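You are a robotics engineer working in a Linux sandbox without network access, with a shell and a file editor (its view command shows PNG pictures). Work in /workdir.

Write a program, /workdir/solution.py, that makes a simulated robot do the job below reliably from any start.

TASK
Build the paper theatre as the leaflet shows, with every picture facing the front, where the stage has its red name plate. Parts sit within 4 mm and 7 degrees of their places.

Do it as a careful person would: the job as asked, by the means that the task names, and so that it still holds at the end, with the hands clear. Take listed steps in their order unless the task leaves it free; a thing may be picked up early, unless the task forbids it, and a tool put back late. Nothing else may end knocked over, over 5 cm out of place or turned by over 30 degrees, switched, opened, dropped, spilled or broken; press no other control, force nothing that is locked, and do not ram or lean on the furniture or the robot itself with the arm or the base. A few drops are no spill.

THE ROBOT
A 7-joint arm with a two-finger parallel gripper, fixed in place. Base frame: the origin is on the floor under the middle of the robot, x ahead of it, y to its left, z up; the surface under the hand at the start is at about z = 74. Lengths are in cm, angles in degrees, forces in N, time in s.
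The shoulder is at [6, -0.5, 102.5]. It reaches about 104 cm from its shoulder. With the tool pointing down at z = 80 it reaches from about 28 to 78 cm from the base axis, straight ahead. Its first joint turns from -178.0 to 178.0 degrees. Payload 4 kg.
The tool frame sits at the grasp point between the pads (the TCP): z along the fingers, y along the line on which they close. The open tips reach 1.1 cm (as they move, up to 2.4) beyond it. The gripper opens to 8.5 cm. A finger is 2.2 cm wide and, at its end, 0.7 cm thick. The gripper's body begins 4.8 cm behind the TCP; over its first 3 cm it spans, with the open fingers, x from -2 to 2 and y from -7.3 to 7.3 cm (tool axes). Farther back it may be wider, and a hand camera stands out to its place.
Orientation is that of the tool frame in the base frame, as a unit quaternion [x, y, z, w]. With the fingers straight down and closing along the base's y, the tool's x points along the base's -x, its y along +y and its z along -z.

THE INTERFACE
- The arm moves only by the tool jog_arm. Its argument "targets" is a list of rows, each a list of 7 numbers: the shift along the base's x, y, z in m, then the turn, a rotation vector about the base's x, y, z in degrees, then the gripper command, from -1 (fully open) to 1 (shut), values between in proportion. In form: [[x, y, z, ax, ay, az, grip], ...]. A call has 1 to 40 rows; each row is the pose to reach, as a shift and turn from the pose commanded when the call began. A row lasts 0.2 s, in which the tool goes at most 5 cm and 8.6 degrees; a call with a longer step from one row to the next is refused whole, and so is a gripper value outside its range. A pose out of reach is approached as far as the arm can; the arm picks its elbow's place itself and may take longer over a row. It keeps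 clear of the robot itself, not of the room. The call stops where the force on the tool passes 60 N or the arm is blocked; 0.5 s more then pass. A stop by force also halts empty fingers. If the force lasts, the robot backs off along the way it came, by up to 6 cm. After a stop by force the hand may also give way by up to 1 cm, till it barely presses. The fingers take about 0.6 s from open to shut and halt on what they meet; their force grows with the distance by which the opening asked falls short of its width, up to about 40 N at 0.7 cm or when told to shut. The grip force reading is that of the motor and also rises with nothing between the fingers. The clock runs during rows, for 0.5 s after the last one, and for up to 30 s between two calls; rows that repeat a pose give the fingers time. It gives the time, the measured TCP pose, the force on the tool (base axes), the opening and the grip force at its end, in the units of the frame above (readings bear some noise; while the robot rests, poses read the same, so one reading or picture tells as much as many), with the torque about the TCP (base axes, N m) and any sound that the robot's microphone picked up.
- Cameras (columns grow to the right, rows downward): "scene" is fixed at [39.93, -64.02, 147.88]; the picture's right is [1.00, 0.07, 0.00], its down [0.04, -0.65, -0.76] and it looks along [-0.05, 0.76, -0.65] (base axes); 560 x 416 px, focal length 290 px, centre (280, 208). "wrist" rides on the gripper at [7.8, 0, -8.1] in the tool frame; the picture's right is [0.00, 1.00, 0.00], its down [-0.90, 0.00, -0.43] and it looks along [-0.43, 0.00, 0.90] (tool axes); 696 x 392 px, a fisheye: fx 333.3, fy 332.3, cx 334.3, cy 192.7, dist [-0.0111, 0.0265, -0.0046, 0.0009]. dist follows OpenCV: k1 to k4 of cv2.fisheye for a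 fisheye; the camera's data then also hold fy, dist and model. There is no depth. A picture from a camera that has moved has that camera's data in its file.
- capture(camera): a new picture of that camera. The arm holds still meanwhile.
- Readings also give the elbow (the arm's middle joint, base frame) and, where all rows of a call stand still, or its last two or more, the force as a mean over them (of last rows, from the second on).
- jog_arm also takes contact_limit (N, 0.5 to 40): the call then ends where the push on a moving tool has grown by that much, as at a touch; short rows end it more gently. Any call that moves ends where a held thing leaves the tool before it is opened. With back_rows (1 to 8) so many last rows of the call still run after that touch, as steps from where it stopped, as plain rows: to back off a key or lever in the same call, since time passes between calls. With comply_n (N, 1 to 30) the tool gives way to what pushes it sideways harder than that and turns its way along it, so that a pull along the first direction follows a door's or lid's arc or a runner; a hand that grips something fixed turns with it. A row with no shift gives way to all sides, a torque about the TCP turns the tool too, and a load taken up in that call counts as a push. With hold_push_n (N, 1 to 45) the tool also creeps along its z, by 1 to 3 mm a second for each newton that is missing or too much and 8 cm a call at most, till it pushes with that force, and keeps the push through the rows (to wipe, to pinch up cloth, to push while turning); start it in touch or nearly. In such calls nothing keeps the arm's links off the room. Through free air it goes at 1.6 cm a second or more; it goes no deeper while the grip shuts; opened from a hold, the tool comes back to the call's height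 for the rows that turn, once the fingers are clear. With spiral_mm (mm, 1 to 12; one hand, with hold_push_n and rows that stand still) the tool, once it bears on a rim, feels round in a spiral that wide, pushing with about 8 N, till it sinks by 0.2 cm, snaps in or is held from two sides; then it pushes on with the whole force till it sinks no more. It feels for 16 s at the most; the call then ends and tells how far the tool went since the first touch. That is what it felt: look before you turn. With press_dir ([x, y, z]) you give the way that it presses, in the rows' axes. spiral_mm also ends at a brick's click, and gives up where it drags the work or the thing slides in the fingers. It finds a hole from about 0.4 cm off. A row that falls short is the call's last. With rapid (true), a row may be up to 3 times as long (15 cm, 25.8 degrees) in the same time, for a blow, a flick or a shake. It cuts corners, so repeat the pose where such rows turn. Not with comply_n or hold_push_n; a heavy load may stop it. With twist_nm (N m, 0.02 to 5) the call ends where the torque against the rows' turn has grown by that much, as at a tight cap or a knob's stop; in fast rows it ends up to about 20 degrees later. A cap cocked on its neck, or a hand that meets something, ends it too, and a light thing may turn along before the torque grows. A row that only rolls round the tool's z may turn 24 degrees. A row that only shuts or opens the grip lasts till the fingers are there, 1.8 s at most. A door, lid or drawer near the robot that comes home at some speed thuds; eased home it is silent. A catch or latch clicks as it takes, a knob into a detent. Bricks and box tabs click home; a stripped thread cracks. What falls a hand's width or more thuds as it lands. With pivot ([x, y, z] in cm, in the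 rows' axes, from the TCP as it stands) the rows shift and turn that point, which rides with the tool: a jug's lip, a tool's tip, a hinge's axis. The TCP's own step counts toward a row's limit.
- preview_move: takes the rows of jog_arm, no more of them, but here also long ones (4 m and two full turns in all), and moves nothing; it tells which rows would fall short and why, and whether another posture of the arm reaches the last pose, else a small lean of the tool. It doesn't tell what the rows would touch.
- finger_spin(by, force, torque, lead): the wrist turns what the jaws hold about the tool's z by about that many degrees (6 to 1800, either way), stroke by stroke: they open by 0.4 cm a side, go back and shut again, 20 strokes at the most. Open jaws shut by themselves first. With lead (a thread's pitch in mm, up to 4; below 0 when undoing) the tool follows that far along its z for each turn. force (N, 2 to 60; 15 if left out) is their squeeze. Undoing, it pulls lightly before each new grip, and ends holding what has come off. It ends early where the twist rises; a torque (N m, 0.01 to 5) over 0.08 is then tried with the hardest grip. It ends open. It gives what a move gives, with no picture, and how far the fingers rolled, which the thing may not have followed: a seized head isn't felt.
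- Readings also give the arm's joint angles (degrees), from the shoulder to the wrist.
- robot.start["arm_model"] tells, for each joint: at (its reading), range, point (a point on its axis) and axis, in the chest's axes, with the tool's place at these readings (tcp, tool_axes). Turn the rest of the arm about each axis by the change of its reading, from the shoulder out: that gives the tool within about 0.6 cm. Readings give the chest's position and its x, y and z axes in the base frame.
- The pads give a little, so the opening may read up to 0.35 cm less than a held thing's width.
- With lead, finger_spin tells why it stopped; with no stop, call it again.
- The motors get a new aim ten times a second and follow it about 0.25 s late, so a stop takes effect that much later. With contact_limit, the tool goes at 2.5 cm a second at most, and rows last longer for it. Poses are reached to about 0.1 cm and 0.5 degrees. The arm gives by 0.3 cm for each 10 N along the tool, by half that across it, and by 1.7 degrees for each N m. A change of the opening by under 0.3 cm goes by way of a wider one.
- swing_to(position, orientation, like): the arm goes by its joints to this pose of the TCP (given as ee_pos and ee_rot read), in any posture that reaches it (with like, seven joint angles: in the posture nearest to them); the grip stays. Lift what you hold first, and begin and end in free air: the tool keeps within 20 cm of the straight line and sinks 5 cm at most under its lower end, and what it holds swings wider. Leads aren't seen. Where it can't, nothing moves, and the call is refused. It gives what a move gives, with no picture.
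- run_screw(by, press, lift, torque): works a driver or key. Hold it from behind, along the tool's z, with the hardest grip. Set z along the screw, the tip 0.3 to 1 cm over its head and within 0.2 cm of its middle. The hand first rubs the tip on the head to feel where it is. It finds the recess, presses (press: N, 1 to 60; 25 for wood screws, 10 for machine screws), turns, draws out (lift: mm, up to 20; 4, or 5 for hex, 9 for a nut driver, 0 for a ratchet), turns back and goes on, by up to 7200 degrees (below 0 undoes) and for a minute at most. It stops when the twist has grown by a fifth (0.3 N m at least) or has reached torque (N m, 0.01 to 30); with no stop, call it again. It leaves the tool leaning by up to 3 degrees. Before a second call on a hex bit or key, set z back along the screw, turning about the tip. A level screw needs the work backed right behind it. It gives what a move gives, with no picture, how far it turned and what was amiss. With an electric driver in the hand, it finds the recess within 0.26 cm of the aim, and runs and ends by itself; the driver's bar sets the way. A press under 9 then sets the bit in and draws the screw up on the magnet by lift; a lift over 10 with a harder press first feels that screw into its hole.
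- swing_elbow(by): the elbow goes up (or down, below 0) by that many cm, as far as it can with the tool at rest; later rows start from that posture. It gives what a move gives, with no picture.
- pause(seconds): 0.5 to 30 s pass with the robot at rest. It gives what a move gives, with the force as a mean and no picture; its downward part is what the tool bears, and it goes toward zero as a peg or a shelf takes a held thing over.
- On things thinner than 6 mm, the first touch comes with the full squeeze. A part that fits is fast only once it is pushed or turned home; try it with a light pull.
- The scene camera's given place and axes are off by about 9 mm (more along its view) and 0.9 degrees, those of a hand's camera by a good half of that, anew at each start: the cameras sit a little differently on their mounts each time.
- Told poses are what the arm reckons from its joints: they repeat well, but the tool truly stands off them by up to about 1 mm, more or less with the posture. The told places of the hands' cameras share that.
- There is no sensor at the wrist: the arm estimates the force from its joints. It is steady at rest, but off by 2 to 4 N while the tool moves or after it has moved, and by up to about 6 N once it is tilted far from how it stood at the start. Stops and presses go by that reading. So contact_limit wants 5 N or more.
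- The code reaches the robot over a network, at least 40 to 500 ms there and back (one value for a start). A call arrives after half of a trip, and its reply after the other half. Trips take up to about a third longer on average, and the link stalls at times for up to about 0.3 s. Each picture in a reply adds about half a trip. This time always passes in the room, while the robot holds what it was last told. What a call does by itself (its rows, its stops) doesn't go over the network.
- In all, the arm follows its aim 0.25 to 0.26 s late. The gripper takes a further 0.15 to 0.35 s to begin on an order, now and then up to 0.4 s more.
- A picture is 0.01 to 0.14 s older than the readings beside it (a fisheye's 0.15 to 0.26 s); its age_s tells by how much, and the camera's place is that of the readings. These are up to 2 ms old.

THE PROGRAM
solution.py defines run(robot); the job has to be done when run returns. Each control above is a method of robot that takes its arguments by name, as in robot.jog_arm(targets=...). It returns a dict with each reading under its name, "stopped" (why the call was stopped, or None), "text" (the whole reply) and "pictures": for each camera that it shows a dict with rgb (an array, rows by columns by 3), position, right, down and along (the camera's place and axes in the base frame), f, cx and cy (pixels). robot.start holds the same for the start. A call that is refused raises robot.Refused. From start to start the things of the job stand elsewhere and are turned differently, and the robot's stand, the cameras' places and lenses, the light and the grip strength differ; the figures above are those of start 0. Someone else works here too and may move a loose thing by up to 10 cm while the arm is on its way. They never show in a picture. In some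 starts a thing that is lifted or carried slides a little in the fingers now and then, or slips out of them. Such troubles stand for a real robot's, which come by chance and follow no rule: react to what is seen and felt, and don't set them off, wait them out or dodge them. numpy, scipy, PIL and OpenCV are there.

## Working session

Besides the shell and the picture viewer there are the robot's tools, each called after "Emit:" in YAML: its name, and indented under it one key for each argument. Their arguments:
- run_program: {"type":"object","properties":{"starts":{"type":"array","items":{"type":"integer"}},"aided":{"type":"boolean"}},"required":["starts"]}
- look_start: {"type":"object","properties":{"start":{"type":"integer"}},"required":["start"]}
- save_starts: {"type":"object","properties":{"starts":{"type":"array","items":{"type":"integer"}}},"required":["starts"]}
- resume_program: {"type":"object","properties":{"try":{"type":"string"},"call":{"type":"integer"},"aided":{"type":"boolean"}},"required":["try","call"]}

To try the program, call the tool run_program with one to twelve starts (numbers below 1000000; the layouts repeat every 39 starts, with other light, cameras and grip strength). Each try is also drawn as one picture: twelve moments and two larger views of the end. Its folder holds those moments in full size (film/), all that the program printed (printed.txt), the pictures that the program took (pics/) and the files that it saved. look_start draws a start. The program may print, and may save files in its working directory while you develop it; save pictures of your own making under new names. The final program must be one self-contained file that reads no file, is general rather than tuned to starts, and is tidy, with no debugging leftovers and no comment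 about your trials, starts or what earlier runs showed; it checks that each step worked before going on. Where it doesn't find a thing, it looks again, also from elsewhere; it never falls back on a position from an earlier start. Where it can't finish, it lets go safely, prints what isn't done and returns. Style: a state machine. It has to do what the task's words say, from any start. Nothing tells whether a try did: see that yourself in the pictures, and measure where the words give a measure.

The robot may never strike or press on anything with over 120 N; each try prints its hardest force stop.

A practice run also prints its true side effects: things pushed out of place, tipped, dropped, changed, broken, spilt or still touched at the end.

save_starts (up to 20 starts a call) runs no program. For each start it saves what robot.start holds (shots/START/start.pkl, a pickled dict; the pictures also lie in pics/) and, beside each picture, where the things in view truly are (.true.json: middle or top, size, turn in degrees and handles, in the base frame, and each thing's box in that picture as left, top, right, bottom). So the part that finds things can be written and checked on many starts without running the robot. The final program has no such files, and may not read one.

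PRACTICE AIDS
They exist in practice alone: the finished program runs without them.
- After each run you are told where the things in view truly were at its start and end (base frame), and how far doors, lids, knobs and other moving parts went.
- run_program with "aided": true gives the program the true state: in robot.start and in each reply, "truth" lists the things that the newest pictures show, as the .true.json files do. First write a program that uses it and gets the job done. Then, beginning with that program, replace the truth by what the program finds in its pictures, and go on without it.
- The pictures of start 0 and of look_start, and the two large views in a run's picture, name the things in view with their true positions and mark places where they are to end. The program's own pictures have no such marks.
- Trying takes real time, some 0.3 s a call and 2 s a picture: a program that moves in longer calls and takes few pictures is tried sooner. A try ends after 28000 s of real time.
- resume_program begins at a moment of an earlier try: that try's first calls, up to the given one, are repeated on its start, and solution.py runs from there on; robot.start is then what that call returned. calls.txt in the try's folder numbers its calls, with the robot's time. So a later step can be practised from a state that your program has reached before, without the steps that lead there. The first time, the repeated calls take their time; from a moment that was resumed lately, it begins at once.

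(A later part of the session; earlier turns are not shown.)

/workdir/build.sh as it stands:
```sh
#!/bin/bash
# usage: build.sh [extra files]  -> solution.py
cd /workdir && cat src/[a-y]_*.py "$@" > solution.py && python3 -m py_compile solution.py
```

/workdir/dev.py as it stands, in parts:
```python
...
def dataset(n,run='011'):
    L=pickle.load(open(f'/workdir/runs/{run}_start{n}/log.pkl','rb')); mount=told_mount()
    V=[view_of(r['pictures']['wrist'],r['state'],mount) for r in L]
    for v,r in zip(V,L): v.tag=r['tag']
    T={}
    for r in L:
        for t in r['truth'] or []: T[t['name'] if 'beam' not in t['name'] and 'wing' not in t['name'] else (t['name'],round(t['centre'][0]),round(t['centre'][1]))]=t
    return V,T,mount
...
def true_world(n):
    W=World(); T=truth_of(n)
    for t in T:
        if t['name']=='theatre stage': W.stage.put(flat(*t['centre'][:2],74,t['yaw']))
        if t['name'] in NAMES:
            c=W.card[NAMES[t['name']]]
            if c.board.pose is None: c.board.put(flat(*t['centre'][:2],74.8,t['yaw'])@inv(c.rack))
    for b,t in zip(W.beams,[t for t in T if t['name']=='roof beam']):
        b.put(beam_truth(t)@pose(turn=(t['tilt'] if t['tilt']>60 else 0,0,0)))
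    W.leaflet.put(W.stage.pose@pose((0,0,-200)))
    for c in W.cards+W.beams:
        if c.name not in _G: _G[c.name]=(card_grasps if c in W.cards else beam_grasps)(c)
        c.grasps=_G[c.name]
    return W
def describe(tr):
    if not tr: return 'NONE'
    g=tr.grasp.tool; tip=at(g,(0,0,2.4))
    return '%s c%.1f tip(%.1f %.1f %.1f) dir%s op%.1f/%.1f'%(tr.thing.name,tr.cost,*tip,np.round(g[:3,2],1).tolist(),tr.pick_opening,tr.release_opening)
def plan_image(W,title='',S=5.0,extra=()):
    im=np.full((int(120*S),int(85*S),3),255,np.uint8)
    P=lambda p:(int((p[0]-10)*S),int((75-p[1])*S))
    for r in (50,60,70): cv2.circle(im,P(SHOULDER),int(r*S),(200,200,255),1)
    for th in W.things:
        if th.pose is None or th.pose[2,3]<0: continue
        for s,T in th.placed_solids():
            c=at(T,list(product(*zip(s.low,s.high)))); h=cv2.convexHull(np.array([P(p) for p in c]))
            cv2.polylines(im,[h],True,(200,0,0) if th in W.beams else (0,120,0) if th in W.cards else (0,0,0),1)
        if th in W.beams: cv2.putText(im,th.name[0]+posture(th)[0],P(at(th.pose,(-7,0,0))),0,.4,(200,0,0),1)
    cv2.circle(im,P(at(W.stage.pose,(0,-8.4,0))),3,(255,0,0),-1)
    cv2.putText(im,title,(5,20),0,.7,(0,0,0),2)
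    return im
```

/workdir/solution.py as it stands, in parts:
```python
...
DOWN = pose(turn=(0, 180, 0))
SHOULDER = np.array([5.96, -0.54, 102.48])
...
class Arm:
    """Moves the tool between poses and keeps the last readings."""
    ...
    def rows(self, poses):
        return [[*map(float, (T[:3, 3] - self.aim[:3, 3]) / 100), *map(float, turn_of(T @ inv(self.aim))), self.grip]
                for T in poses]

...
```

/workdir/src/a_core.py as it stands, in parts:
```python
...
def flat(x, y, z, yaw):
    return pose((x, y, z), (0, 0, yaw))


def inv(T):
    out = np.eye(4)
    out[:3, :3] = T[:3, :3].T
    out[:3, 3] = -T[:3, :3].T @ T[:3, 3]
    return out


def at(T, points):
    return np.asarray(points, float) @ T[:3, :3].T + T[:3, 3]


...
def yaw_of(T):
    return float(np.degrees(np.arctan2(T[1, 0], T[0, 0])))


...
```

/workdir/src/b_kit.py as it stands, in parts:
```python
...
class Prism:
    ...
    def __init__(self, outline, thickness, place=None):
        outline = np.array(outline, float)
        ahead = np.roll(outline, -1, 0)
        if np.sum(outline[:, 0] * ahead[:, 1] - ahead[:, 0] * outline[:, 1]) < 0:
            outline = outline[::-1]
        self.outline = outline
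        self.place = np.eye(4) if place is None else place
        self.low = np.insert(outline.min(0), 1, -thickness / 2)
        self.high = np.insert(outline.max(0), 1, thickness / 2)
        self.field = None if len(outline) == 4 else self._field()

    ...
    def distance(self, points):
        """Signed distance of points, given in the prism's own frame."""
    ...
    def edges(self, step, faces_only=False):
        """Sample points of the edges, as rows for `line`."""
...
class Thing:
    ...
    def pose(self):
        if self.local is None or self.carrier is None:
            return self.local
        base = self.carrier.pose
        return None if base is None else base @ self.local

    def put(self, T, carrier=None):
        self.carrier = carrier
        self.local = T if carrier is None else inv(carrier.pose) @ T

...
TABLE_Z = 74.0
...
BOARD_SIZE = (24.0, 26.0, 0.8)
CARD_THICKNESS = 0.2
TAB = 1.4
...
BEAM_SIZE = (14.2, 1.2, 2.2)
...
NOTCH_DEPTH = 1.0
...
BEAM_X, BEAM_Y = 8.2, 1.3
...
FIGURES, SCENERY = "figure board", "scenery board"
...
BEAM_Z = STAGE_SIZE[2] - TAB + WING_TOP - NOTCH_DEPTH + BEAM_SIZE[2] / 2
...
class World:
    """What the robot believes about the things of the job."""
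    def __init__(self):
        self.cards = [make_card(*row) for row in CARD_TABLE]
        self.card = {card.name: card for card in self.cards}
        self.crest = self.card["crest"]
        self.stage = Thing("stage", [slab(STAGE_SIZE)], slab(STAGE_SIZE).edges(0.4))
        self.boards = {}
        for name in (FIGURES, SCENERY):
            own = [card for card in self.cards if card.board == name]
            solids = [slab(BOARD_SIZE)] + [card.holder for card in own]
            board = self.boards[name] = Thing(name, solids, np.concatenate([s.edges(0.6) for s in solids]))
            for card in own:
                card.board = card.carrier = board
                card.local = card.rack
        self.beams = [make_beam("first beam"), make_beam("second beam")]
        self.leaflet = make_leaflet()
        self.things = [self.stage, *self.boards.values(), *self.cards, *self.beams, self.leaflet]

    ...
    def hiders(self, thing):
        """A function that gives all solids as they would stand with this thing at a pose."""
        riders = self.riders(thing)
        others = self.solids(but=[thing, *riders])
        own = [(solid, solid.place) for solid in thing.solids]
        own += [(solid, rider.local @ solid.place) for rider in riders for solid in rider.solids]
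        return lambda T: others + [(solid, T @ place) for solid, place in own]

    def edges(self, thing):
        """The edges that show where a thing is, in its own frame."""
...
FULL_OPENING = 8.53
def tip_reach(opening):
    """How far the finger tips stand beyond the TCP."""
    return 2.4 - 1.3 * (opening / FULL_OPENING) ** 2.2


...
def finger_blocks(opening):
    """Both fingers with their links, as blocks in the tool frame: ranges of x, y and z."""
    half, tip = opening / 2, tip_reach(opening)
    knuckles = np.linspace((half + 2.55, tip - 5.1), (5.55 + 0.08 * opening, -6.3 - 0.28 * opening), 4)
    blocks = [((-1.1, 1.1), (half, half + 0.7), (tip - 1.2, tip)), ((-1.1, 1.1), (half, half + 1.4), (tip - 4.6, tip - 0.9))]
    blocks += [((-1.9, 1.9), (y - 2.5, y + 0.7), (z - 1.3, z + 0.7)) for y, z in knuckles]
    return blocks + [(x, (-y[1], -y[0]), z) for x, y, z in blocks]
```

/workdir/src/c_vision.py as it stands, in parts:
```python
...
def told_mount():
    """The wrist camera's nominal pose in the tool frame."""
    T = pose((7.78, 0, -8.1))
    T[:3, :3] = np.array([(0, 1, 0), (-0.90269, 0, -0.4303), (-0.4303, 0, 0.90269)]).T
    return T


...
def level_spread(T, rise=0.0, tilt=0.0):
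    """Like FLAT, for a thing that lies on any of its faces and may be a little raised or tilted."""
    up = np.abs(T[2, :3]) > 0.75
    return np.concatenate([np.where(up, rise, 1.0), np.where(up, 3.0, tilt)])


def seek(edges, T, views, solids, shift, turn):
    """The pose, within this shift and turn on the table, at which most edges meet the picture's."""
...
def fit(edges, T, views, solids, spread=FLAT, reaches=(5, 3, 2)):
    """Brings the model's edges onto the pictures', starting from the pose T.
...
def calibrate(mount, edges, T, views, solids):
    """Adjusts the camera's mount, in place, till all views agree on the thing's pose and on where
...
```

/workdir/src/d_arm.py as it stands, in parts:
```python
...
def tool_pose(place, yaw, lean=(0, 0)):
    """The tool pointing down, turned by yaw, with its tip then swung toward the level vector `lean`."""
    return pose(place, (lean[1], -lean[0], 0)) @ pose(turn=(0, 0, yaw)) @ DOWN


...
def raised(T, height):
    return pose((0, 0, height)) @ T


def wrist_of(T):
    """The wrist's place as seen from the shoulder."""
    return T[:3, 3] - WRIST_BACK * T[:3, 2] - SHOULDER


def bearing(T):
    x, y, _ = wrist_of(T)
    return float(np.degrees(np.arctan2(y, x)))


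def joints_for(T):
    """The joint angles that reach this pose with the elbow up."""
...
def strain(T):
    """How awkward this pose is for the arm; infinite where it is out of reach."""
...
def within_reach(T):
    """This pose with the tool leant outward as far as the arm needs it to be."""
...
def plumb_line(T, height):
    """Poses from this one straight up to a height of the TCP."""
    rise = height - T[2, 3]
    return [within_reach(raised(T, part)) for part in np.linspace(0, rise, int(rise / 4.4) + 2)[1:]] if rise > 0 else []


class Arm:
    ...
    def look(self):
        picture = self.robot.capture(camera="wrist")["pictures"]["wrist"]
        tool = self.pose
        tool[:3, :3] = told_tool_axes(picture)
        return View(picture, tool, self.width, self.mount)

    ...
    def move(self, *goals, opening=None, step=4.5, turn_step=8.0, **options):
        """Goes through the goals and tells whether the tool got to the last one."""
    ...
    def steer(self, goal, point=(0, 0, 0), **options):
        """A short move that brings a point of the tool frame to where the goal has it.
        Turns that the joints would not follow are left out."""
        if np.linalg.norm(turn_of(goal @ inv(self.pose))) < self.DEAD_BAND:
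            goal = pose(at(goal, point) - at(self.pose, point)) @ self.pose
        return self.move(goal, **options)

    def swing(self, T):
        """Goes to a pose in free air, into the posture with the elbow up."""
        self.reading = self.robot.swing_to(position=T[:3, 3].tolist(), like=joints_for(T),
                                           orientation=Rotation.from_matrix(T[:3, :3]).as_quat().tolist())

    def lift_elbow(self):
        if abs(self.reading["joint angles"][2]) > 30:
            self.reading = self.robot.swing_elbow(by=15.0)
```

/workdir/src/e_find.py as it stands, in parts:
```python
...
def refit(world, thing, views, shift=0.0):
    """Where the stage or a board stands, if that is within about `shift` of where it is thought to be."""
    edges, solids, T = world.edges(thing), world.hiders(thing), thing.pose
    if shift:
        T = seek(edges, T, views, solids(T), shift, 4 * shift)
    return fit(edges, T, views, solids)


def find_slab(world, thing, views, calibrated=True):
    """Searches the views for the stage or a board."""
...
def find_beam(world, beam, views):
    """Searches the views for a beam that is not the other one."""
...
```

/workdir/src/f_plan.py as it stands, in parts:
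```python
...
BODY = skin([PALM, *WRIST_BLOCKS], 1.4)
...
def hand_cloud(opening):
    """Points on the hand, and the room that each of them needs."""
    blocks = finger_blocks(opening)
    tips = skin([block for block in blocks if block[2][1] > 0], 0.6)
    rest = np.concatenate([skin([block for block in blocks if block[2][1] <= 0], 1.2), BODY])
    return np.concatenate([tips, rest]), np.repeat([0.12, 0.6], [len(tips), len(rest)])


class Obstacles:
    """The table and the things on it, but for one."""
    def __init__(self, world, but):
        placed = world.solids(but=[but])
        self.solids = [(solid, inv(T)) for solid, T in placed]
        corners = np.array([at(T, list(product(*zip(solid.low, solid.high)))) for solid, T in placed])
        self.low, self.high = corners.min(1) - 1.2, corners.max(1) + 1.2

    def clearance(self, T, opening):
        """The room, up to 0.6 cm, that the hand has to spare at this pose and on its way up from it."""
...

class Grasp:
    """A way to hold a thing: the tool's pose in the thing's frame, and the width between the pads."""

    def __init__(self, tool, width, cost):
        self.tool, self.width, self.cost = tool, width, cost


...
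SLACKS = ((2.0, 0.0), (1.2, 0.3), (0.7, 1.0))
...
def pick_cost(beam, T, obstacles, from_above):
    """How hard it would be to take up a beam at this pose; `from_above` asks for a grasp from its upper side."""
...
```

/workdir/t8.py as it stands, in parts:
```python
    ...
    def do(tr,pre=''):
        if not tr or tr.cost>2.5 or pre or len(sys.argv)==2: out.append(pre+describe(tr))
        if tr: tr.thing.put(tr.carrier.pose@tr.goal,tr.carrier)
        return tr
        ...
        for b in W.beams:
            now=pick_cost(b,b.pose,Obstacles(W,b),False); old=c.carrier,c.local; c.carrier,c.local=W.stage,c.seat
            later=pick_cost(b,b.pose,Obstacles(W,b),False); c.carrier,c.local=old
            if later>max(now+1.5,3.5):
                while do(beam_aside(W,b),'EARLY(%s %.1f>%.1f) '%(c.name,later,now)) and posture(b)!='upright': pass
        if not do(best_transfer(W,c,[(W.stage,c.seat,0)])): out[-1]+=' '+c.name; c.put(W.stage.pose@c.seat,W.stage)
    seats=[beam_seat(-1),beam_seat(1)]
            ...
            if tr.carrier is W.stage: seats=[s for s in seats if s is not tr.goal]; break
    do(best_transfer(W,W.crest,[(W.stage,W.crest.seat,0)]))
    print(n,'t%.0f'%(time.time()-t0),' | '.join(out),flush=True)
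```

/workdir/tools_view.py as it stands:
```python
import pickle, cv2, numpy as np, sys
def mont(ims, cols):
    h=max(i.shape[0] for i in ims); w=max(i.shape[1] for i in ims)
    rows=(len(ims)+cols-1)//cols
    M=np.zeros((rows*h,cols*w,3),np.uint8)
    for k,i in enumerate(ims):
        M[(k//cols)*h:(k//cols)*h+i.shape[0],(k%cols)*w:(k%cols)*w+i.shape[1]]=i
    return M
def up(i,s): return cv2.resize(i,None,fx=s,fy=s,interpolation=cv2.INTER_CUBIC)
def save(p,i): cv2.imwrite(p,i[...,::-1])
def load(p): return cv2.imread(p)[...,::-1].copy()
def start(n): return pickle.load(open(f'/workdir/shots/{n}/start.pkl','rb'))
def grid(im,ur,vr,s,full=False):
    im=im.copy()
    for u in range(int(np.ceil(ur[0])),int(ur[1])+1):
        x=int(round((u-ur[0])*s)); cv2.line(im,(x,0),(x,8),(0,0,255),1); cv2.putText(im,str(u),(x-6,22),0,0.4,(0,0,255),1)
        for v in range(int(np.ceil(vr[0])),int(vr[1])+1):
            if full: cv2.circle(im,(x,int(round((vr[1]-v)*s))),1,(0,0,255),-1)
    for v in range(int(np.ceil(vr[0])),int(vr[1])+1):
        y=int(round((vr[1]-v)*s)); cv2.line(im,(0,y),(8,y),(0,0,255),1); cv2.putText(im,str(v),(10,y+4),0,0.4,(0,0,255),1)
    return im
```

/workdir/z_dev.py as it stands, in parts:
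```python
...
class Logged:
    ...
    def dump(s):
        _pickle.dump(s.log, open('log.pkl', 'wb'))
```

View /workdir/v/a.png

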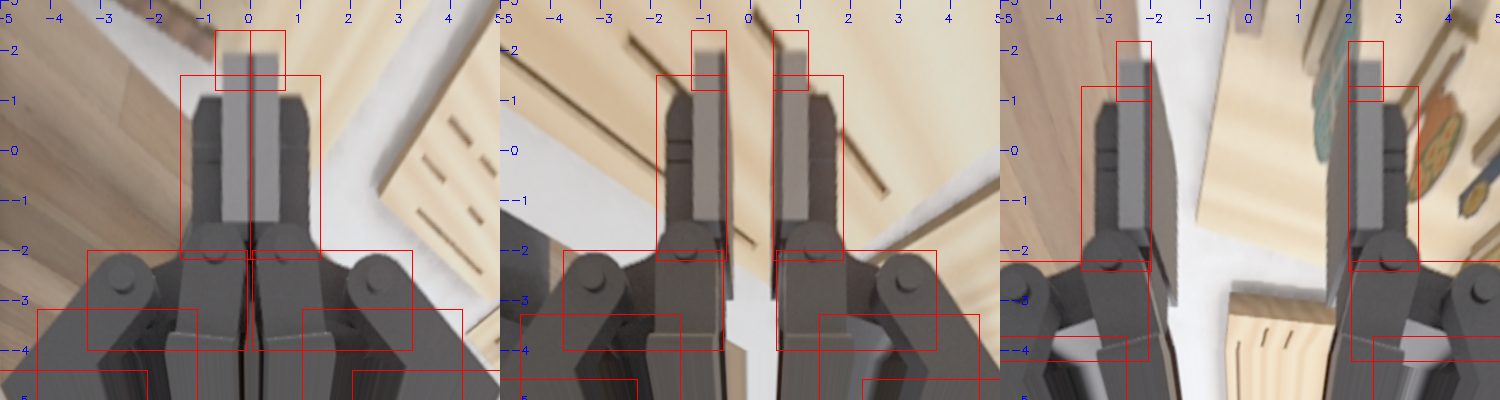

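```bash
cd /workdir; export OMP_NUM_THREADS=1 OPENBLAS_NUM_THREADS=1; python3 - <<'EOF'
s=open('src/b_kit.py').read()
s=s.replace("((-1.1, 1.1), (half, half + 1.4), (tip - 4.6, tip - 0.9))","((-1.1, 1.1), (half, half + 1.25), (tip - 4.6, tip - 0.9))")
open('src/b_kit.py','w').write(s)
s=open('src/f_plan.py').read()
i=s.index('class Grasp'); 
s=s[:i]+'''SLACKS = ((2.0, 0.0), (1.2, 0.3), (0.7, 1.0), (0.5, 2.0))
RELEASE_SLACKS = ((1.2, 0.0), (0.7, 0.5))


class Grasp:
    """A way to hold a thing: the tool's pose in the thing's frame, and the width between the pads.
    A skewed grasp comes in at a lean, and the pads turn the thing to themselves as they shut."""

    def __init__(self, tool, width, cost, skew=0):
        self.tool, self.width, self.cost = tool, width, cost
        self.entry = pose(turn=(skew, 0, 0)) @ tool
        self.slacks = SLACKS[:1] if skew else SLACKS


PAD = np.array([(x, 0, -z) for x in np.linspace(-0.99, 0.99, 10) for z in np.arange(0.1, 3.6, 0.2)])


def pinch(solid, frame, width, tip, pitch, side):
    """The tool in the x-z plane of `frame`, with the finger tips at `tip` there; also the pads' area on the solid."""
    tips = frame @ pose((tip[0], 0, tip[1]), (0, pitch, 0)) @ pose(turn=(0, 0, side)) @ DOWN
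    area = 0.044 * (solid.distance(at(inv(solid.place) @ tips, PAD)) < 0).sum()
    return tips @ pose((0, 0, -tip_reach(width))), area


def card_grasps(card):
    """Grasps round a card's upper edge, the best first."""
    solid, grasps = card.solids[0], []
    heights = np.arange(solid.high[2], 0, -0.05)
    span = max(solid.high[0] - 1.4, 0.5)
    for x in np.linspace(-span, span, 2 * int(np.ceil(span / 1.0)) + 1):
        top = heights[(solid.distance(np.array([(x, 0, z) for z in heights])) < 0).argmax()]
        for pitch, depth, side in product((0, -15, 15, -30, 30, -45, 45), (2.5, 1.8), (0, 180)):
            tip = np.array((x, top)) - depth * np.array((np.sin(np.radians(pitch)), np.cos(np.radians(pitch))))
            tool, area = pinch(solid, np.eye(4), CARD_THICKNESS, tip, pitch, side)
            if area > 2.2 and solid.distance(at(tool, BODY)).min() > 1.0:
                grasps.append(Grasp(tool, CARD_THICKNESS, max(4.6 - area, 0) + 0.3 * abs(x) + abs(pitch) / 15))
    return sorted(grasps, key=lambda grasp: grasp.cost)


def beam_grasps(beam):
    """Grasps from each of a beam's four long sides, the best first."""
    solid, grasps = beam.solids[0], []
    for roll in (0, 90, 180, 270):
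        narrow = roll % 180 == 0
        width, height = BEAM_SIZE[1:] if narrow else BEAM_SIZE[:0:-1]
        frame = pose(turn=(roll, 0, 0))
        for x, pitch, gap, side in product((-6.4, -5.4, -4.0, -2.6, -1.6, 0, 1.5, 4.0, 5.4, 6.4),
                                           (0, -15, 15, -30, 30, -45, 45),
                                           (0.2, 0.6, 1.2) if narrow else (0.2, 0.85), (0, 180)):
            tip = (x, gap - height / 2 + 1.1 * abs(np.sin(np.radians(pitch))))
            tool, area = pinch(solid, frame, width, tip, pitch, side)
            cost = max(3.2 - area, 0) + 0.2 * abs(x + 1.0) + abs(pitch) / 15
            if area > 0.6:
                grasps += [Grasp(tool, width, cost + abs(skew) / 5, skew)
                           for skew in ((0, -12, 12, -24, 24) if narrow and gap > 1 else (0,))]
    return sorted(grasps, key=lambda grasp: grasp.cost)


def downward(T):
    return T[2, 2] < -0.6


def berth(T, width, slacks, obstacles):
    """The cost of having the tool at this pose, and the opening that suits it."""
    effort = max(strain(T), strain(raised(T, 2.5))) if downward(T) else np.inf
    best = (np.inf, 0)
    for slack, cost in slacks if np.isfinite(effort) else ():
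        if cost < best[0]:
            room = obstacles.clearance(T, width + slack)
            if room > -0.14:
                best = min(best, (cost + 12 * max(0.5 - room, 0) ** 2, width + slack))
    return effort + best[0], best[1]


class Transfer:
    """One pick and place: `goal` is the thing's pose in the frame of `carrier`."""

    def __init__(self, thing, grasp, carrier, goal, openings, cost):
        self.thing, self.grasp, self.carrier, self.goal, self.cost = thing, grasp, carrier, goal, cost
        self.pick_opening, self.release_opening = openings


def best_transfer(world, thing, goals):
    """The easiest way to bring a thing to one of the goals (carrier, pose there, cost), if there is one."""
    obstacles, best, limit = Obstacles(world, thing), None, 40.0
    start, ends = thing.pose, [carrier.pose @ goal for carrier, goal, _ in goals]
    for grasp in thing.grasps if goals else ():
        if grasp.cost + min(cost for _, _, cost in goals) >= limit:
            break
        if not downward(start @ grasp.entry) or not any(downward(end @ grasp.tool) for end in ends):
            continue
        pick, pick_opening = berth(start @ grasp.entry, grasp.width, grasp.slacks, obstacles)
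        for (carrier, goal, cost), end in zip(goals, ends):
            if grasp.cost + pick + cost < limit:
                place, release_opening = berth(end @ grasp.tool, grasp.width, RELEASE_SLACKS, obstacles)
                if grasp.cost + pick + cost + place < limit:
                    limit = grasp.cost + pick + cost + place
                    best = Transfer(thing, grasp, carrier, goal, (pick_opening, release_opening), limit)
    return best


def beam_seat(side):
    return flat(side * BEAM_X, BEAM_Y, BEAM_Z, 90)


def posture(T):
    return "upright" if T[2, 2] > 0.8 else "on end" if abs(T[2, 0]) > 0.8 else "fallen"


def onward_cost(beam, T, obstacles):
    """How hard it would be to take a beam from this pose in a way that brings it nearer to its seat."""
    best, fallen = 15.0, posture(T) == "fallen"
    for grasp in beam.grasps:
        if grasp.cost >= best:
            break
        if abs(grasp.tool[0, 2]) > 0.6 if fallen else downward(grasp.tool):
            best = min(best, grasp.cost + berth(T @ grasp.entry, grasp.width, grasp.slacks, obstacles)[0])
    return best


UPRIGHT = [np.eye(4)]
ON_END = [pose(turn=(0, 90, 0)), pose(turn=(0, -90, 0))]


def free_spots(world, beam, turns):
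    """Goals for a beam, turned in one of these ways, on the boards where they have the most room."""
    obstacles, spots = Obstacles(world, beam), []
    solids = [(solid, back) for solid, back in obstacles.solids if solid.high[2] != BOARD_SIZE[2]]
    axis = np.array([(x, 0, 0) for x in np.linspace(-7, 7, 15)])
    for board, turn, yaw in product(world.boards.values(), turns, (0, 90, 180, 270)):
        R = pose(turn=(0, 0, yaw)) @ turn
        half = np.abs(R[:3, :3]) @ BEAM_SIZE / 2
        spans = np.array(BOARD_SIZE[:2]) / 2 - half[:2] - 1.2
        places = np.array(list(product(*(np.linspace(-span, span, int(span / 0.4) + 1) for span in spans),
                                       [BOARD_SIZE[2] + half[2]])))
        points = at(board.pose, places[:, None] + at(R, axis))
        room = np.min([solid.distance(at(back, points)).min(1) for solid, back in solids], axis=0)
        for _ in range(3):
            best = room.argmax()
            if room[best] > 2.0:
                goal = pose(places[best]) @ R
                spots.append((board, goal, onward_cost(beam, board.pose @ goal, obstacles) + 4.0 / min(room[best], 6.0)))
            room[np.linalg.norm(places - places[best], axis=1) < 6] = 0
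    return sorted((spot for spot in spots if spot[2] < 15), key=lambda spot: spot[2])


def beam_aside(world, beam, may_stand):
    """The next step toward having a beam upright on a free spot.  A fallen one gets there by way of its end."""
    if posture(beam.pose) != "fallen":
        return best_transfer(world, beam, free_spots(world, beam, UPRIGHT))
    rolled = pose(turn=(90 * round(np.degrees(np.arctan2(*beam.pose[2, 1:3])) / 90), 0, 0))
    return (may_stand and best_transfer(world, beam, free_spots(world, beam, ON_END))
            or best_transfer(world, beam, free_spots(world, beam, [rolled])))


def beam_onward(world, beam, seats):
    """The next step toward having a beam in one of these seats."""
    direct = None
    if posture(beam.pose) == "upright":
        direct = best_transfer(world, beam, [(world.stage, seat, 0) for seat in seats])
    if direct and (direct.cost < 4.5 or beam.carrier is not None):
        return direct
    return beam_aside(world, beam, True) or direct
'''
open('src/f_plan.py','w').write(s)
EOF
cat > t10.py <<'EOF'
from dev import *
C=pickle.load(open('cal.pkl','rb')); out={}
for n in (2,15,25,49,20,35):
    V,T,m=dataset(n); W=World(); S=V[:4]
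    m[:]=C[n][0]; W.stage.put(C[n][1])
    for k in (SCENERY,FIGURES): W.boards[k].put(find_slab(W,W.boards[k],S+V[5:9]).pose)
    for b in W.beams: b.put(find_beam(W,b,S+V[5:9]).pose)
    out[n%39]=[b.pose for b in W.beams]
pickle.dump(out,open('beams.pkl','wb'))
EOF
python3 t10.py
python3 - <<'EOF'
s=open('/workdir/dev.py').read()
s=s.replace("    W.leaflet.put(W.stage.pose@pose((0,0,-200)))","""    for b,T in zip(W.beams,pickle.load(open('/workdir/beams.pkl','rb')).get(n%39,())): b.put(T)
    W.leaflet.put(W.stage.pose@pose((0,0,-200)))""").replace("posture(th)[0]","posture(th.pose)[0]")
s=s.replace("return '%s c%.1f tip(%.1f %.1f %.1f) dir%s op%.1f/%.1f'%(","return ('skew ' if len(tr.grasp.slacks)==1 else '')+'%s c%.1f tip(%.1f %.1f %.1f) dir%s op%.1f/%.1f'%(")
open('/workdir/dev.py','w').write(s)
s=open('/workdir/t8.py').read()
s=s.replace("pick_cost(b,b.pose,Obstacles(W,b),False)","onward_cost(b,b.pose,Obstacles(W,b))").replace("posture(b)","posture(b.pose)")
s=s.replace("while do(beam_aside(W,b),'EARLY(%s %.1f>%.1f) '%(c.name,later,now)) and posture(b.pose)!='upright': pass","do(beam_aside(W,b,False),'EARLY(%s %.1f>%.1f) '%(c.name,later,now))")
s=s.replace("if later>max(now+1.5,3.5)","if later>max(now+1.5,4.5)")
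open('/workdir/t8.py','w').write(s)
EOF
(timeout 400 python3 t8.py $(seq 0 19) > v/p1.txt &  timeout 400 python3 t8.py $(seq 20 38) > v/p2.txt; wait); cat v/p1.txt v/p2.txt | sed 's/0\.0/0/g; s/second beam/B2/g; s/first beam/B1/g; s/-0\([ ,)]\)/0\1/g; s/dir\[0, 0, -1.0\]/V/g'
```

```text
0 t3 
1 t2 footlights c3.5 tip(5.2 0 1.9) V op2.2/1.4 | B2 c2.8 tip(-1.6 0 0.1) V op2.4/2.4
2 t4 fallen B2 c12.4 tip(5.4 0.3 0) dir[0.7, -0.7, 0] op3.4/3.4 | on end B2 c6.1 tip(-2.6 0 0.3) dir[0.7, 0, -0.7] op3.2/2.4
3 t2 skew B2 c3.6 tip(-1.6 0 0.1) V op3.2/2.4
4 t6 footlights c3.5 tip(5.2 0 1.9) V op2.2/1.4 | upright skew B2 c7.4 tip(-1.6 0 0.1) V op3.2/2.4 | crest c3.3 tip(1.5 0 2.3) dir[-0.3, 0, -1.0] op2.2/1.4
5 t2 skew B1 c3.6 tip(-1.6 0 0.1) V op3.2/2.4
6 t4 upright skew B1 c5.6 tip(4.0 0 0.1) V op3.2/2.4
7 t1 footlights c3.1 tip(5.2 0 1.9) V op2.2/1.4
8 t8 footlights c3.0 tip(5.2 0 1.9) V op2.2/1.4 | backdrop c4.7 tip(1.3 0 10.6) dir[0.5, 0, -0.9] op2.2/1.4 | upright skew B2 c10.3 tip(1.5 0 0.1) V op3.2/2.4
9 t3 B2 c2.9 tip(-1.6 0 -0.2) dir[0.3, 0, -1.0] op1.9/2.4
10 t6 footlights c7.0 tip(4.7 0 2.0) dir[-0.3, 0, -1.0] op1.4/1.4 | dancer c2.6 tip(-0.1 0 5.3) dir[-0.3, 0, -1.0] op2.2/1.4 | fallen B1 c14.8 tip(0 0.3 0) dir[-0.7, -0.7, 0] op4.2/3.4 | on end B1 c6.3 tip(-1.6 0 0.3) dir[-0.7, 0, -0.7] op3.2/2.4 | B2 c2.9 tip(0 0 0.4) dir[-0.3, 0, -1.0] op3.2/2.4 | crest c6.1 tip(1.1 0 2.4) dir[-0.5, 0, -0.9] op2.2/1.4
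11 t8 B1 c3.8 tip(4.0 0 0.4) dir[-0.3, 0, -1.0] op3.2/2.4 | upright skew B2 c10 tip(4.0 0 0.1) V op3.2/2.4
12 t1 B1 c2.5 tip(1.5 0 0.1) V op3.2/2.4
13 t2 
14 t2 
15 t6 fallen B1 c14.1 tip(-4.0 0.5 0) dir[0, 1.0, -0] op3.4/3.4 | fallen B1 c11.5 tip(-1.6 -0.3 0) dir[0.7, 0.7, -0] op4.2/3.4 | on end B1 c6.9 tip(-1.6 0 0.3) dir[0.7, 0, -0.7] op3.2/2.4
16 t7 B1 c4.3 tip(-4.0 0 -0.9) V op3.2/2.4
17 t1 footlights c4.8 tip(2.1 0 2.0) dir[-0.3, 0, -1.0] op2.2/1.4 | NONE backdrop | crest c4.7 tip(-1.8 0 3.0) dir[-0.7, 0, -0.7] op2.2/1.4
18 t1 
19 t1 B1 c2.7 tip(-1.6 0 0) dir[0.5, 0, -0.9] op3.2/2.4
20 t7 footlights c3.8 tip(-0.5 0 2.0) dir[-0.3, 0, -1.0] op2.2/1.4 | B1 c2.7 tip(-2.6 0 -0.2) dir[0.3, 0, -1.0] op1.9/2.4 | crest c6.4 tip(1.4 0 1.6) dir[-0.3, 0, -1.0] op2.2/1.4
21 t1 
22 t1 
23 t0 
24 t2 B1 c3.5 tip(-2.6 0 0) dir[-0.5, 0, -0.9] op3.2/2.4
25 t5 B1 c2.7 tip(-1.6 0 -0.2) dir[0.3, 0, -1.0] op3.2/2.4 | fallen B2 c14.4 tip(-1.6 0.3 0) dir[-0.7, -0.7, 0] op4.2/3.4 | on end B2 c6.5 tip(-4.0 0 0.3) dir[-0.7, 0, -0.7] op3.2/2.4
26 t1 footlights c3.5 tip(-0.5 0 2.0) dir[-0.3, 0, -1.0] op2.2/1.4
27 t2 B1 c3.6 tip(-2.6 0 -0.5) V op3.2/2.4
28 t1 
29 t1 
30 t3 B2 c4.2 tip(5.4 0 -0.5) V op3.2/2.4
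31 t0 
32 t1 footlights c2.9 tip(5.2 0 1.9) V op2.2/1.4
33 t0 
34 t1 
35 t1 
36 t7 upright skew B1 c9.0 tip(-5.4 0 0.6) dir[0.5, 0, -0.9] op3.2/2.4
37 t1 footlights c2.6 tip(2.6 0 1.9) V op2.2/1.4
38 t16 upright B2 c6.2 tip(1.5 0 0.1) V op2.4/2.4
```

```bash
cd /workdir
export OMP_NUM_THREADS=1 OPENBLAS_NUM_THREADS=1; cat > t11.py <<'EOF'
from dev import *
W=true_world(17); c=W.card['backdrop']
for k in W.cards[:5]: k.put(W.stage.pose@k.seat,W.stage)
print(c.pose[:3,3],yaw_of(c.pose),W.stage.pose[:3,3],yaw_of(W.stage.pose))
O=Obstacles(W,c); rows=[]
for g in c.grasps:
    T=c.pose@g.tool; Q=W.stage.pose@c.seat@g.tool
    rows.append((np.linalg.norm(wrist_of(raised(T,2.5))),np.linalg.norm(wrist_of(T)),strain(T),strain(Q),*at(g.tool,(0,0,2.4))[::2],g.tool[0,2],g.cost,O.clearance(T,1.4)))
print(np.array(sorted(rows))[:10].round(1))
for n in (1,7,37):
    W=true_world(n); c=W.card['footlights']
    for k in W.cards[:3]: k.put(W.stage.pose@k.seat,W.stage)
    O=Obstacles(W,c)
    for g in c.grasps[:6]:
        T=c.pose@g.tool; Q=W.stage.pose@c.seat@g.tool
        print(n,np.round([*at(g.tool,(0,0,2.4))[::2],g.tool[0,2],g.cost,strain(T),strain(Q),O.clearance(T,1.4),O.clearance(Q,1.4),joints_for(T)[6],joints_for(Q)[6]],2))
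save('v/a.png',mont([plan_image(true_world(n),str(n),4.5) for n in (17,1,7,37)],4))
EOF
python3 t11.py
```

```text
[ 76.1 -16.   74.8] -90.0 [70.2  8.6 74. ] -89.0
[[70.8 70.5  0.2  inf  8.1 11.   0.7  4.9  0.6]
 [70.8 70.5  0.2  inf  9.  11.   0.7  5.2  0.6]
 [70.8 70.5  0.2  inf  7.2 11.   0.7  4.6  0.6]
 [70.8 70.5  0.2  inf  9.4 11.1  0.7  5.8  0.6]
 [70.8 70.5  0.2  inf  6.3 11.   0.7  4.4  0.6]
 [70.8 70.5  0.2  inf  5.4 11.   0.7  4.1  0.6]
 [70.8 70.5  0.2  inf  8.5 11.5  0.7  6.2  0.6]
 [70.8 70.5  0.2  inf  7.6 11.5  0.7  5.8  0.6]
 [70.9 70.5  0.2  inf  6.7 11.5  0.7  5.3  0.6]
 [70.9 70.6  0.2  inf  4.5 11.   0.7  3.8  0.6]]
1 [ 0.    1.21  0.    0.     inf  0.    0.01 -0.29 52.61 71.  ]
1 [  -0.      1.21   -0.      0.       inf    0.      0.01   -0.29 -127.39 -109.  ]
1 [-0.87  0.66  0.    0.26   inf  0.   -0.23 -0.84 52.08 70.11]
1 [  -0.87    0.66   -0.      0.26     inf    0.     -0.23   -0.84 -127.92 -109.89]
1 [ 0.87  0.61  0.    0.26   inf  0.   -0.23 -0.89 53.15 71.9 ]
1 [   0.87    0.61   -0.      0.26     inf    0.     -0.23   -0.89 -126.85 -108.1 ]
7 [ 0.    1.21  0.    0.     inf  0.    0.01 -0.29 52.94 70.  ]
7 [  -0.      1.21   -0.      0.       inf    0.      0.01   -0.29 -127.06 -110.  ]
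7 [-0.87  0.66  0.    0.26   inf  0.   -0.23 -0.84 52.41 69.09]
7 [  -0.87    0.66   -0.      0.26     inf    0.     -0.23   -0.84 -127.59 -110.91]
7 [ 0.87  0.61  0.    0.26  1.85  0.   -0.23 -0.89 53.49 70.92]
7 [   0.87    0.61   -0.      0.26    1.85    0.     -0.23   -0.89 -126.51 -109.08]
37 [ 0.    1.21  0.    0.    1.72  0.    0.01 -0.29 46.   73.07]
37 [  -0.      1.21   -0.      0.      1.72    0.      0.01   -0.29 -134.   -106.93]
37 [-0.87  0.66  0.    0.26   inf  0.   -0.23 -0.84 45.51 72.08]
37 [  -0.87    0.66   -0.      0.26     inf    0.     -0.23   -0.84 -134.49 -107.92]
37 [ 0.87  0.61  0.    0.26  1.08  0.   -0.23 -0.89 46.49 74.06]
37 [   0.87    0.61   -0.      0.26    1.08    0.     -0.23   -0.89 -133.51 -105.94]
```

View /workdir/v/a.png

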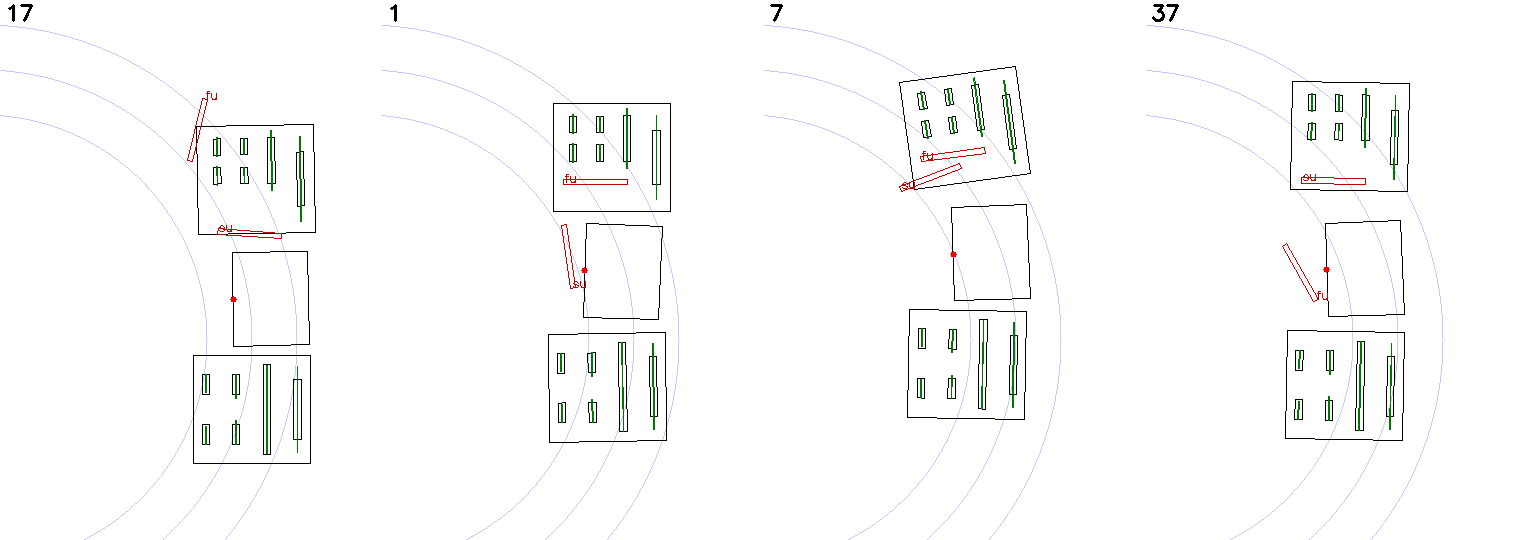

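```bash
cd /workdir; export OMP_NUM_THREADS=1 OPENBLAS_NUM_THREADS=1; python3 - <<'EOF'
s=open('src/f_plan.py').read()
s=s.replace("(2.5, 1.8), (0, 180)):","(2.5, 1.8, 3.8, 5.0), (0, 180)):")
s=s.replace("""                grasps.append(Grasp(tool, CARD_THICKNESS, max(4.6 - area, 0) + 0.3 * abs(x) + abs(pitch) / 15))
""","""                cost = max(4.6 - area, 0) + 0.3 * abs(x) + abs(pitch) / 15 + 0.4 * max(depth - 2.5, 0)
                grasps += [Grasp(tool, CARD_THICKNESS, cost + abs(skew), skew) for skew in CARD_LEANS]
""")
s=s.replace("RELEASE_SLACKS = ((1.2, 0.0), (0.7, 0.5))\n","RELEASE_SLACKS = ((1.2, 0.0), (0.7, 0.5))\nCARD_LEANS = (0, -1.5, 1.5)\n")
s=s.replace("self.slacks = SLACKS[:1] if skew else SLACKS","self.slacks = SLACKS[:1] if abs(skew) > 5 else SLACKS")
s=s.replace("strain(raised(T, 2.5))","strain(raised(T, 2.0))")
s=s.replace("def beam_seat(side):","""def card_transfer(world, card):
    goals = [(world.stage, card.seat @ pose(turn=(lean, 0, 0)), abs(lean)) for lean in CARD_LEANS]
    return best_transfer(world, card, goals)


def beam_seat(side):""")
open('src/f_plan.py','w').write(s)
s=open('t8.py').read()
s=s.replace("best_transfer(W,c,[(W.stage,c.seat,0)])","card_transfer(W,c)").replace("best_transfer(W,W.crest,[(W.stage,W.crest.seat,0)])","card_transfer(W,W.crest)")
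open('t8.py','w').write(s)
EOF
python3 t8.py 17 8 10 20 4 | sed 's/0\.0/0/g; s/second beam/B2/g; s/first beam/B1/g; s/-0\([ ,)]\)/0\1/g; s/dir\[0, 0, -1.0\]/V/g'
cat > src/g_job.py <<'EOF'


# ------------------------------------------------------------------ the job


class Unfinished(Exception):
    """The job cannot go on."""


def camera_pose(eye, yaw, lean=(0, 0)):
    """The tool's pose that puts the wrist camera at this place."""
    T = tool_pose((0, 0, 0), yaw, lean)
    return pose(np.asarray(eye) - at(T, told_mount()[:3, 3])) @ T


def heading(angle):
    return np.array([np.cos(np.radians(angle)), np.sin(np.radians(angle))])


class Job:
    """The state machine.  Each state is a method that does its step, checks it and returns the next state."""

    def __init__(self, robot):
        self.arm, self.world = Arm(robot), World()
        for card in self.world.cards:
            card.grasps = card_grasps(card)
        first, second = self.world.beams
        first.grasps = second.grasps = beam_grasps(first)
        self.views, self.tries = [], Counter()
        self.transfer = self.held = None

    # ---------------------------------------------------------- helpers

    def count(self, what, limit):
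        """Counts a try and gives how many came before it.  Too many end the job."""
        self.tries[what] += 1
        if self.tries[what] > limit:
            raise Unfinished(f"gave up trying to {what}")
        return self.tries[what] - 1

    def safe_height(self, T):
        """The TCP's height at which the hand, turned like this, and its load pass over everything."""
        world, tops = self.world, [TABLE_Z + 14.0]
        for solid, place in world.solids(but=[world.leaflet, self.held]):
            tops.append(at(place, solid.corners)[:, 2].max())
        points = hand_cloud(2.0)[0]
        if self.held:
            points = np.concatenate([points, at(self.held.local, self.held.solids[0].corners)])
        return max(tops) + 2.5 + T[2, 3] - at(T, points)[:, 2].min()

    def overhead(self, T):
        """The way from a pose straight up to the safe height."""
        line = plumb_line(T, self.safe_height(T)) or [within_reach(T)]
        return plumb_line(T, self.safe_height(line[-1])) or line

    def travel(self, T, **options):
        """Climbs, and crosses over to above this pose."""
        self.arm.lift_elbow()
        climb, end = self.overhead(self.arm.pose), self.overhead(T)[-1]
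        return self.arm.move(*climb, climb[-1], end, **options)

    def descend(self, T, **options):
        line = [P for P in plumb_line(T, self.arm.pose[2, 3] - 1.0)[::-1] if P[2, 3] > T[2, 3] + 1.0]
        return self.arm.move(*line, within_reach(T), **options)

    def look_from(self, T):
        self.travel(T)
        self.descend(T)
        return self.arm.look()

    def place_of(self, thing, view):
        """Corrects the pose of the stage or a board by a picture; tells whether it is about where it was."""
        for shift in (0, 2.5):
            found = refit(self.world, thing, [view], shift)
            if found.match > 0.4:
                thing.put(found.pose)
                return True
        return False

    # ---------------------------------------------------------- getting to know the table

    def survey(self):
        attempt = self.count("find the stage", 4)
        self.arm.move(raised(self.arm.pose, max(112 - self.arm.pose[2, 3], 0)), opening=0)
        self.views = []
        for angle in (62, 36, 10, -18):
            if attempt % 2 == 0:
                T = camera_pose([*(SHOULDER[:2] + 36 * heading(angle)), 126], angle - 25)
            else:
                T = camera_pose([*(SHOULDER[:2] + 48 * heading(angle)), 126], angle - 180, 25 * heading(angle))
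            if self.views:
                self.arm.move(T)
            else:
                self.arm.swing(T)
            self.views.append(self.arm.look())
        found = find_slab(self.world, self.world.stage, self.views, calibrated=False)
        if found.match < 0.6:
            return self.survey
        self.world.stage.put(found.pose)
        return self.calibrate_camera

    def calibrate_camera(self):
        stage, close = self.world.stage, []
        x, y = stage.pose[:2, 3]
        angle = bearing(tool_pose((x, y, 90), 0))
        self.travel(tool_pose((x, y, 93), angle - 45), opening=FULL_OPENING)
        for z, opening, yaws in ((93, FULL_OPENING, (-45, -135, -225, -315)), (84, 1.0, (-315, -225, -135, -45))):
            self.arm.move(opening=opening)
            for yaw in yaws:
                self.arm.move(within_reach(tool_pose((x, y, z), angle + yaw)))
                close.append(self.arm.look())
        found = calibrate(self.arm.mount, self.world.edges(stage), stage.pose, close + self.views, self.world.hiders(stage))
        if found.match < 0.65:
            return self.survey
        stage.put(found.pose)
        self.views += close[:4]
        return self.find_parts

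    def find_parts(self):
        world = self.world
        self.count("find the parts", 3)
        for board in world.boards.values():
            found = find_slab(world, board, self.views)
            if found.match < 0.48:
                raise Unfinished("board")
            board.put(found.pose)
        for beam in world.beams:
            found = find_beam(world, beam, self.views)
            if found.match < 0.5:
                raise Unfinished("beam")
            beam.put(found.pose)
        return self.choose

    # ---------------------------------------------------------- one pick and place after another

    def choose(self):
        world = self.world
        cards = [card for card in world.cards if card.carrier is not world.stage]
        beams = [beam for beam in world.beams if beam.carrier is not world.stage]
        if not cards:
            return self.finish
        if cards[0] is world.crest and beams:
            taken = [np.sign(beam.local[0, 3]) for beam in world.beams if beam not in beams]
            seats = [beam_seat(side) for side in (-1, 1) if side not in taken]
            self.transfer = beam_onward(world, beams[0], seats)
        else:
            self.transfer = card_transfer(world, cards[0])
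        if not self.transfer:
            raise Unfinished("no way")
        return self.approach

    def approach(self):
        thing, grasp, arm = self.transfer.thing, self.transfer.grasp, self.arm
        self.count(f"pick up the {thing.name}", 8)
        self.travel(thing.pose @ grasp.entry, opening=self.transfer.pick_opening)
        for stage in range(2):
            view = arm.look()
            if thing in self.world.cards:
                if not self.place_of(thing.carrier, view):
                    raise Unfinished("board moved")
            else:
                T = thing.pose
                solids = self.world.hiders(thing)
                found = fit(thing.edges, seek(thing.edges, T, [view], solids(T), 1.0, 5.0), [view], solids, level_spread(T))
                if found.match < 0.4:
                    raise Unfinished("beam moved")
                thing.put(found.pose, thing.carrier)
            T = thing.pose @ grasp.entry
            top = at(thing.pose, thing.solids[0].corners)[:, 2].max()
            hover = raised(T, top + 1.0 - at(T, (0, 0, 2.4))[2])
            if stage == 1 or arm.pose[2, 3] - hover[2, 3] < 3:
                break
            self.descend(hover)
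        return self.grip

    def grip(self):
        thing, grasp, arm = self.transfer.thing, self.transfer.grasp, self.arm
        T = thing.pose @ grasp.entry
        self.descend(raised(T, min(arm.pose[2, 3] - T[2, 3], 0.6)), contact_limit=10.0)
        arm.steer(T, (0, 0, 2.0), contact_limit=10.0)
        view = arm.look()
        if thing in self.world.cards:
            self.place_of(thing.carrier, view)
        arm.move(opening=0)
        if abs(arm.width - grasp.width) > 0.35 or arm.width < 0.08:
            raise Unfinished("grip")
        arm.look()
        local = inv(arm.pose) @ thing.pose @ grasp.entry @ inv(grasp.tool)
        ideal = inv(grasp.tool)
        offset = inv(ideal) @ local
        thing.carrier, thing.local, self.held = arm, pose(ideal[:3, :3] @ offset[:3, 3] * (1, 0, 1)) @ ideal, thing
        return self.lift

    def lift(self):
        arm = self.arm
        arm.move(within_reach(raised(arm.pose, 2.0)), step=0.5)
        arm.look()
        return self.carry

    def goal_tool(self):
        return self.transfer.carrier.pose @ self.transfer.goal @ inv(self.held.local)

    def carry(self):
        arm = self.arm
        self.travel(self.goal_tool())
        if not self.place_of(self.transfer.carrier, arm.look()):
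            raise Unfinished("stage moved")
        return self.align

    def align(self):
        arm, thing = self.arm, self.held
        self.depth = 0 if self.transfer.carrier is not self.world.stage else TAB if thing in self.world.cards else NOTCH_DEPTH + 0.4
        foot = thing.local[:3, 3]
        self.descend(raised(self.goal_tool(), self.depth + 0.9))
        for gap in (0.35, 0.2):
            if not self.place_of(self.transfer.carrier, arm.look()):
                raise Unfinished("stage moved")
            arm.steer(raised(self.goal_tool(), self.depth + gap), foot)
        return self.insert

    def insert(self):
        arm, thing = self.arm, self.held
        arm.steer(raised(self.goal_tool(), -0.1), thing.local[:3, 3], step=0.25, contact_limit=8.0)
        short = arm.pose[2, 3] - self.goal_tool()[2, 3]
        print(thing.name, "short %.2f" % short, arm.reading["stopped"], arm.reading["ft_force"])
        arm.look()
        if short > 0.35:
            self.count(f"set the {thing.name} in", 3)
            arm.move(raised(arm.pose, self.depth + 0.9 - short))
            return self.align
        return self.release

    def release(self):
        arm, thing = self.arm, self.held
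        arm.move(opening=self.transfer.release_opening)
        thing.carrier, thing.local, self.held = self.transfer.carrier, self.transfer.goal, None
        top = at(thing.pose, thing.solids[0].corners)[:, 2].max()
        arm.move(*plumb_line(arm.pose, top + 4.5), step=2.0)
        arm.look()
        return self.choose

    def finish(self):
        self.arm.move(*plumb_line(self.arm.pose, 108))
        self.arm.look()
        print("The theatre is built.")


def run(robot):
    job = Job(robot)
    state = job.survey
    try:
        while state:
            state = state()
    except Unfinished as reason:
        print("Not done:", reason)
EOF
python3 - <<'EOF'
s=open('/workdir/src/a_core.py').read()
s="from collections import Counter\n"+s
open('/workdir/src/a_core.py','w').write(s)
s=open('/workdir/src/b_kit.py').read()
s=s.replace("        self.field = None if len(outline) == 4","        self.corners = np.array(list(product(*zip(self.low, self.high))))\n        self.field = None if len(outline) == 4")
open('/workdir/src/b_kit.py','w').write(s)
s=open('/workdir/src/f_plan.py').read()
s=s.replace("at(T, list(product(*zip(solid.low, solid.high))))","at(T, solid.corners)")
open('/workdir/src/f_plan.py','w').write(s)
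EOF
cat > z_dev.py <<'EOF'


# ---- development only
import pickle as _pickle, time as _time, sys as _sys, traceback as _tb
_LOG = []
def _state():
    f = _sys._getframe(); names = []
    while f:
        if isinstance(f.f_locals.get('self'), Job): names.append(f.f_code.co_name); job = f.f_locals['self']
        f = f.f_back
    return (names[-1], job) if names else ('', None)
class Logged:
    def __init__(s, robot):
        s.r = robot; s.start = robot.start; s.Refused = robot.Refused; s.state = robot.start; s.n = 0
    def __getattr__(s, name):
        f = getattr(s.r, name)
        def call(**kw):
            s.n += 1
            tag, job = _state()
            r = f(**kw)
            e = dict(n=s.n, call=name, tag=tag, thing=job.transfer.thing.name if job.transfer else '', cpu=_time.process_time())
            if name == 'capture':
                p = r['pictures'][kw['camera']]
                e.update(camera=kw['camera'], lens={k: v for k, v in p.items() if k != 'rgb'}, truth=r.get('truth'), mount=job.arm.mount.copy(),
                         belief={t.name: (t.local, getattr(t.carrier, 'name', 'arm' if t.carrier else None)) for t in job.world.things})
            elif name != 'preview_move':
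                s.state = {k: v for k, v in r.items() if k not in ('pictures', 'truth')}; e['kw'] = kw
                if r.get('stopped'): print('   [%d %s stop: %s]' % (s.n, tag, str(r['stopped'])[:110]))
            e['state'] = {k: v for k, v in s.state.items() if k not in ('pictures', 'truth', 'arm_model')}
            _LOG.append(e)
            return r
        return call
_run = run
def run(robot):
    try:
        _run(Logged(robot))
    except Exception:
        print(_tb.format_exc()[-900:])
    _pickle.dump(_LOG, open('log.pkl', 'wb'))
    print('clock', _LOG[-1]['state']['clock'], 'cpu %.0f' % _time.process_time(), 'calls', len(_LOG))
EOF
./build.sh z_dev.py
```

```text
17 t6 footlights c4.7 tip(2.1 0 2.0) dir[-0.3, 0, -1.0] op2.2/1.4 | backdrop c7.1 tip(0 0 7.8) V op2.2/1.4 | crest c4.7 tip(-1.8 0 3.0) dir[-0.7, 0, -0.7] op2.2/1.4
8 t9 footlights c3.0 tip(2.6 0 1.9) V op2.2/1.4 | backdrop c4.3 tip(1.3 0 8.0) dir[0.3, 0, -1.0] op2.2/1.4 | upright skew B2 c10.3 tip(1.5 0 0.1) V op3.2/2.4
10 t8 footlights c7.0 tip(4.7 0 2.0) dir[-0.3, 0, -1.0] op1.4/1.4 | fallen B1 c14.8 tip(0 0.3 0) dir[-0.7, -0.7, 0] op4.2/3.4 | on end B1 c6.3 tip(-1.6 0 0.3) dir[-0.7, 0, -0.7] op3.2/2.4 | B2 c2.9 tip(0 0 0.4) dir[-0.3, 0, -1.0] op3.2/2.4 | crest c6.1 tip(1.1 0 2.4) dir[-0.5, 0, -0.9] op2.2/1.4
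20 t7 footlights c3.8 tip(-0.5 0 2.0) dir[-0.3, 0, -1.0] op2.2/1.4 | B1 c2.7 tip(-2.6 0 -0.2) dir[0.3, 0, -1.0] op1.9/2.4 | crest c6.1 tip(0.4 0 2.4) dir[-0.3, 0, -1.0] op2.2/1.4
4 t5 footlights c3.4 tip(5.2 0 1.9) V op2.2/1.4 | upright skew B2 c7.4 tip(-1.6 0 0.1) V op3.2/2.4 | crest c3.2 tip(0.4 0 2.4) dir[-0.3, 0, -1.0] op2.2/1.4
```

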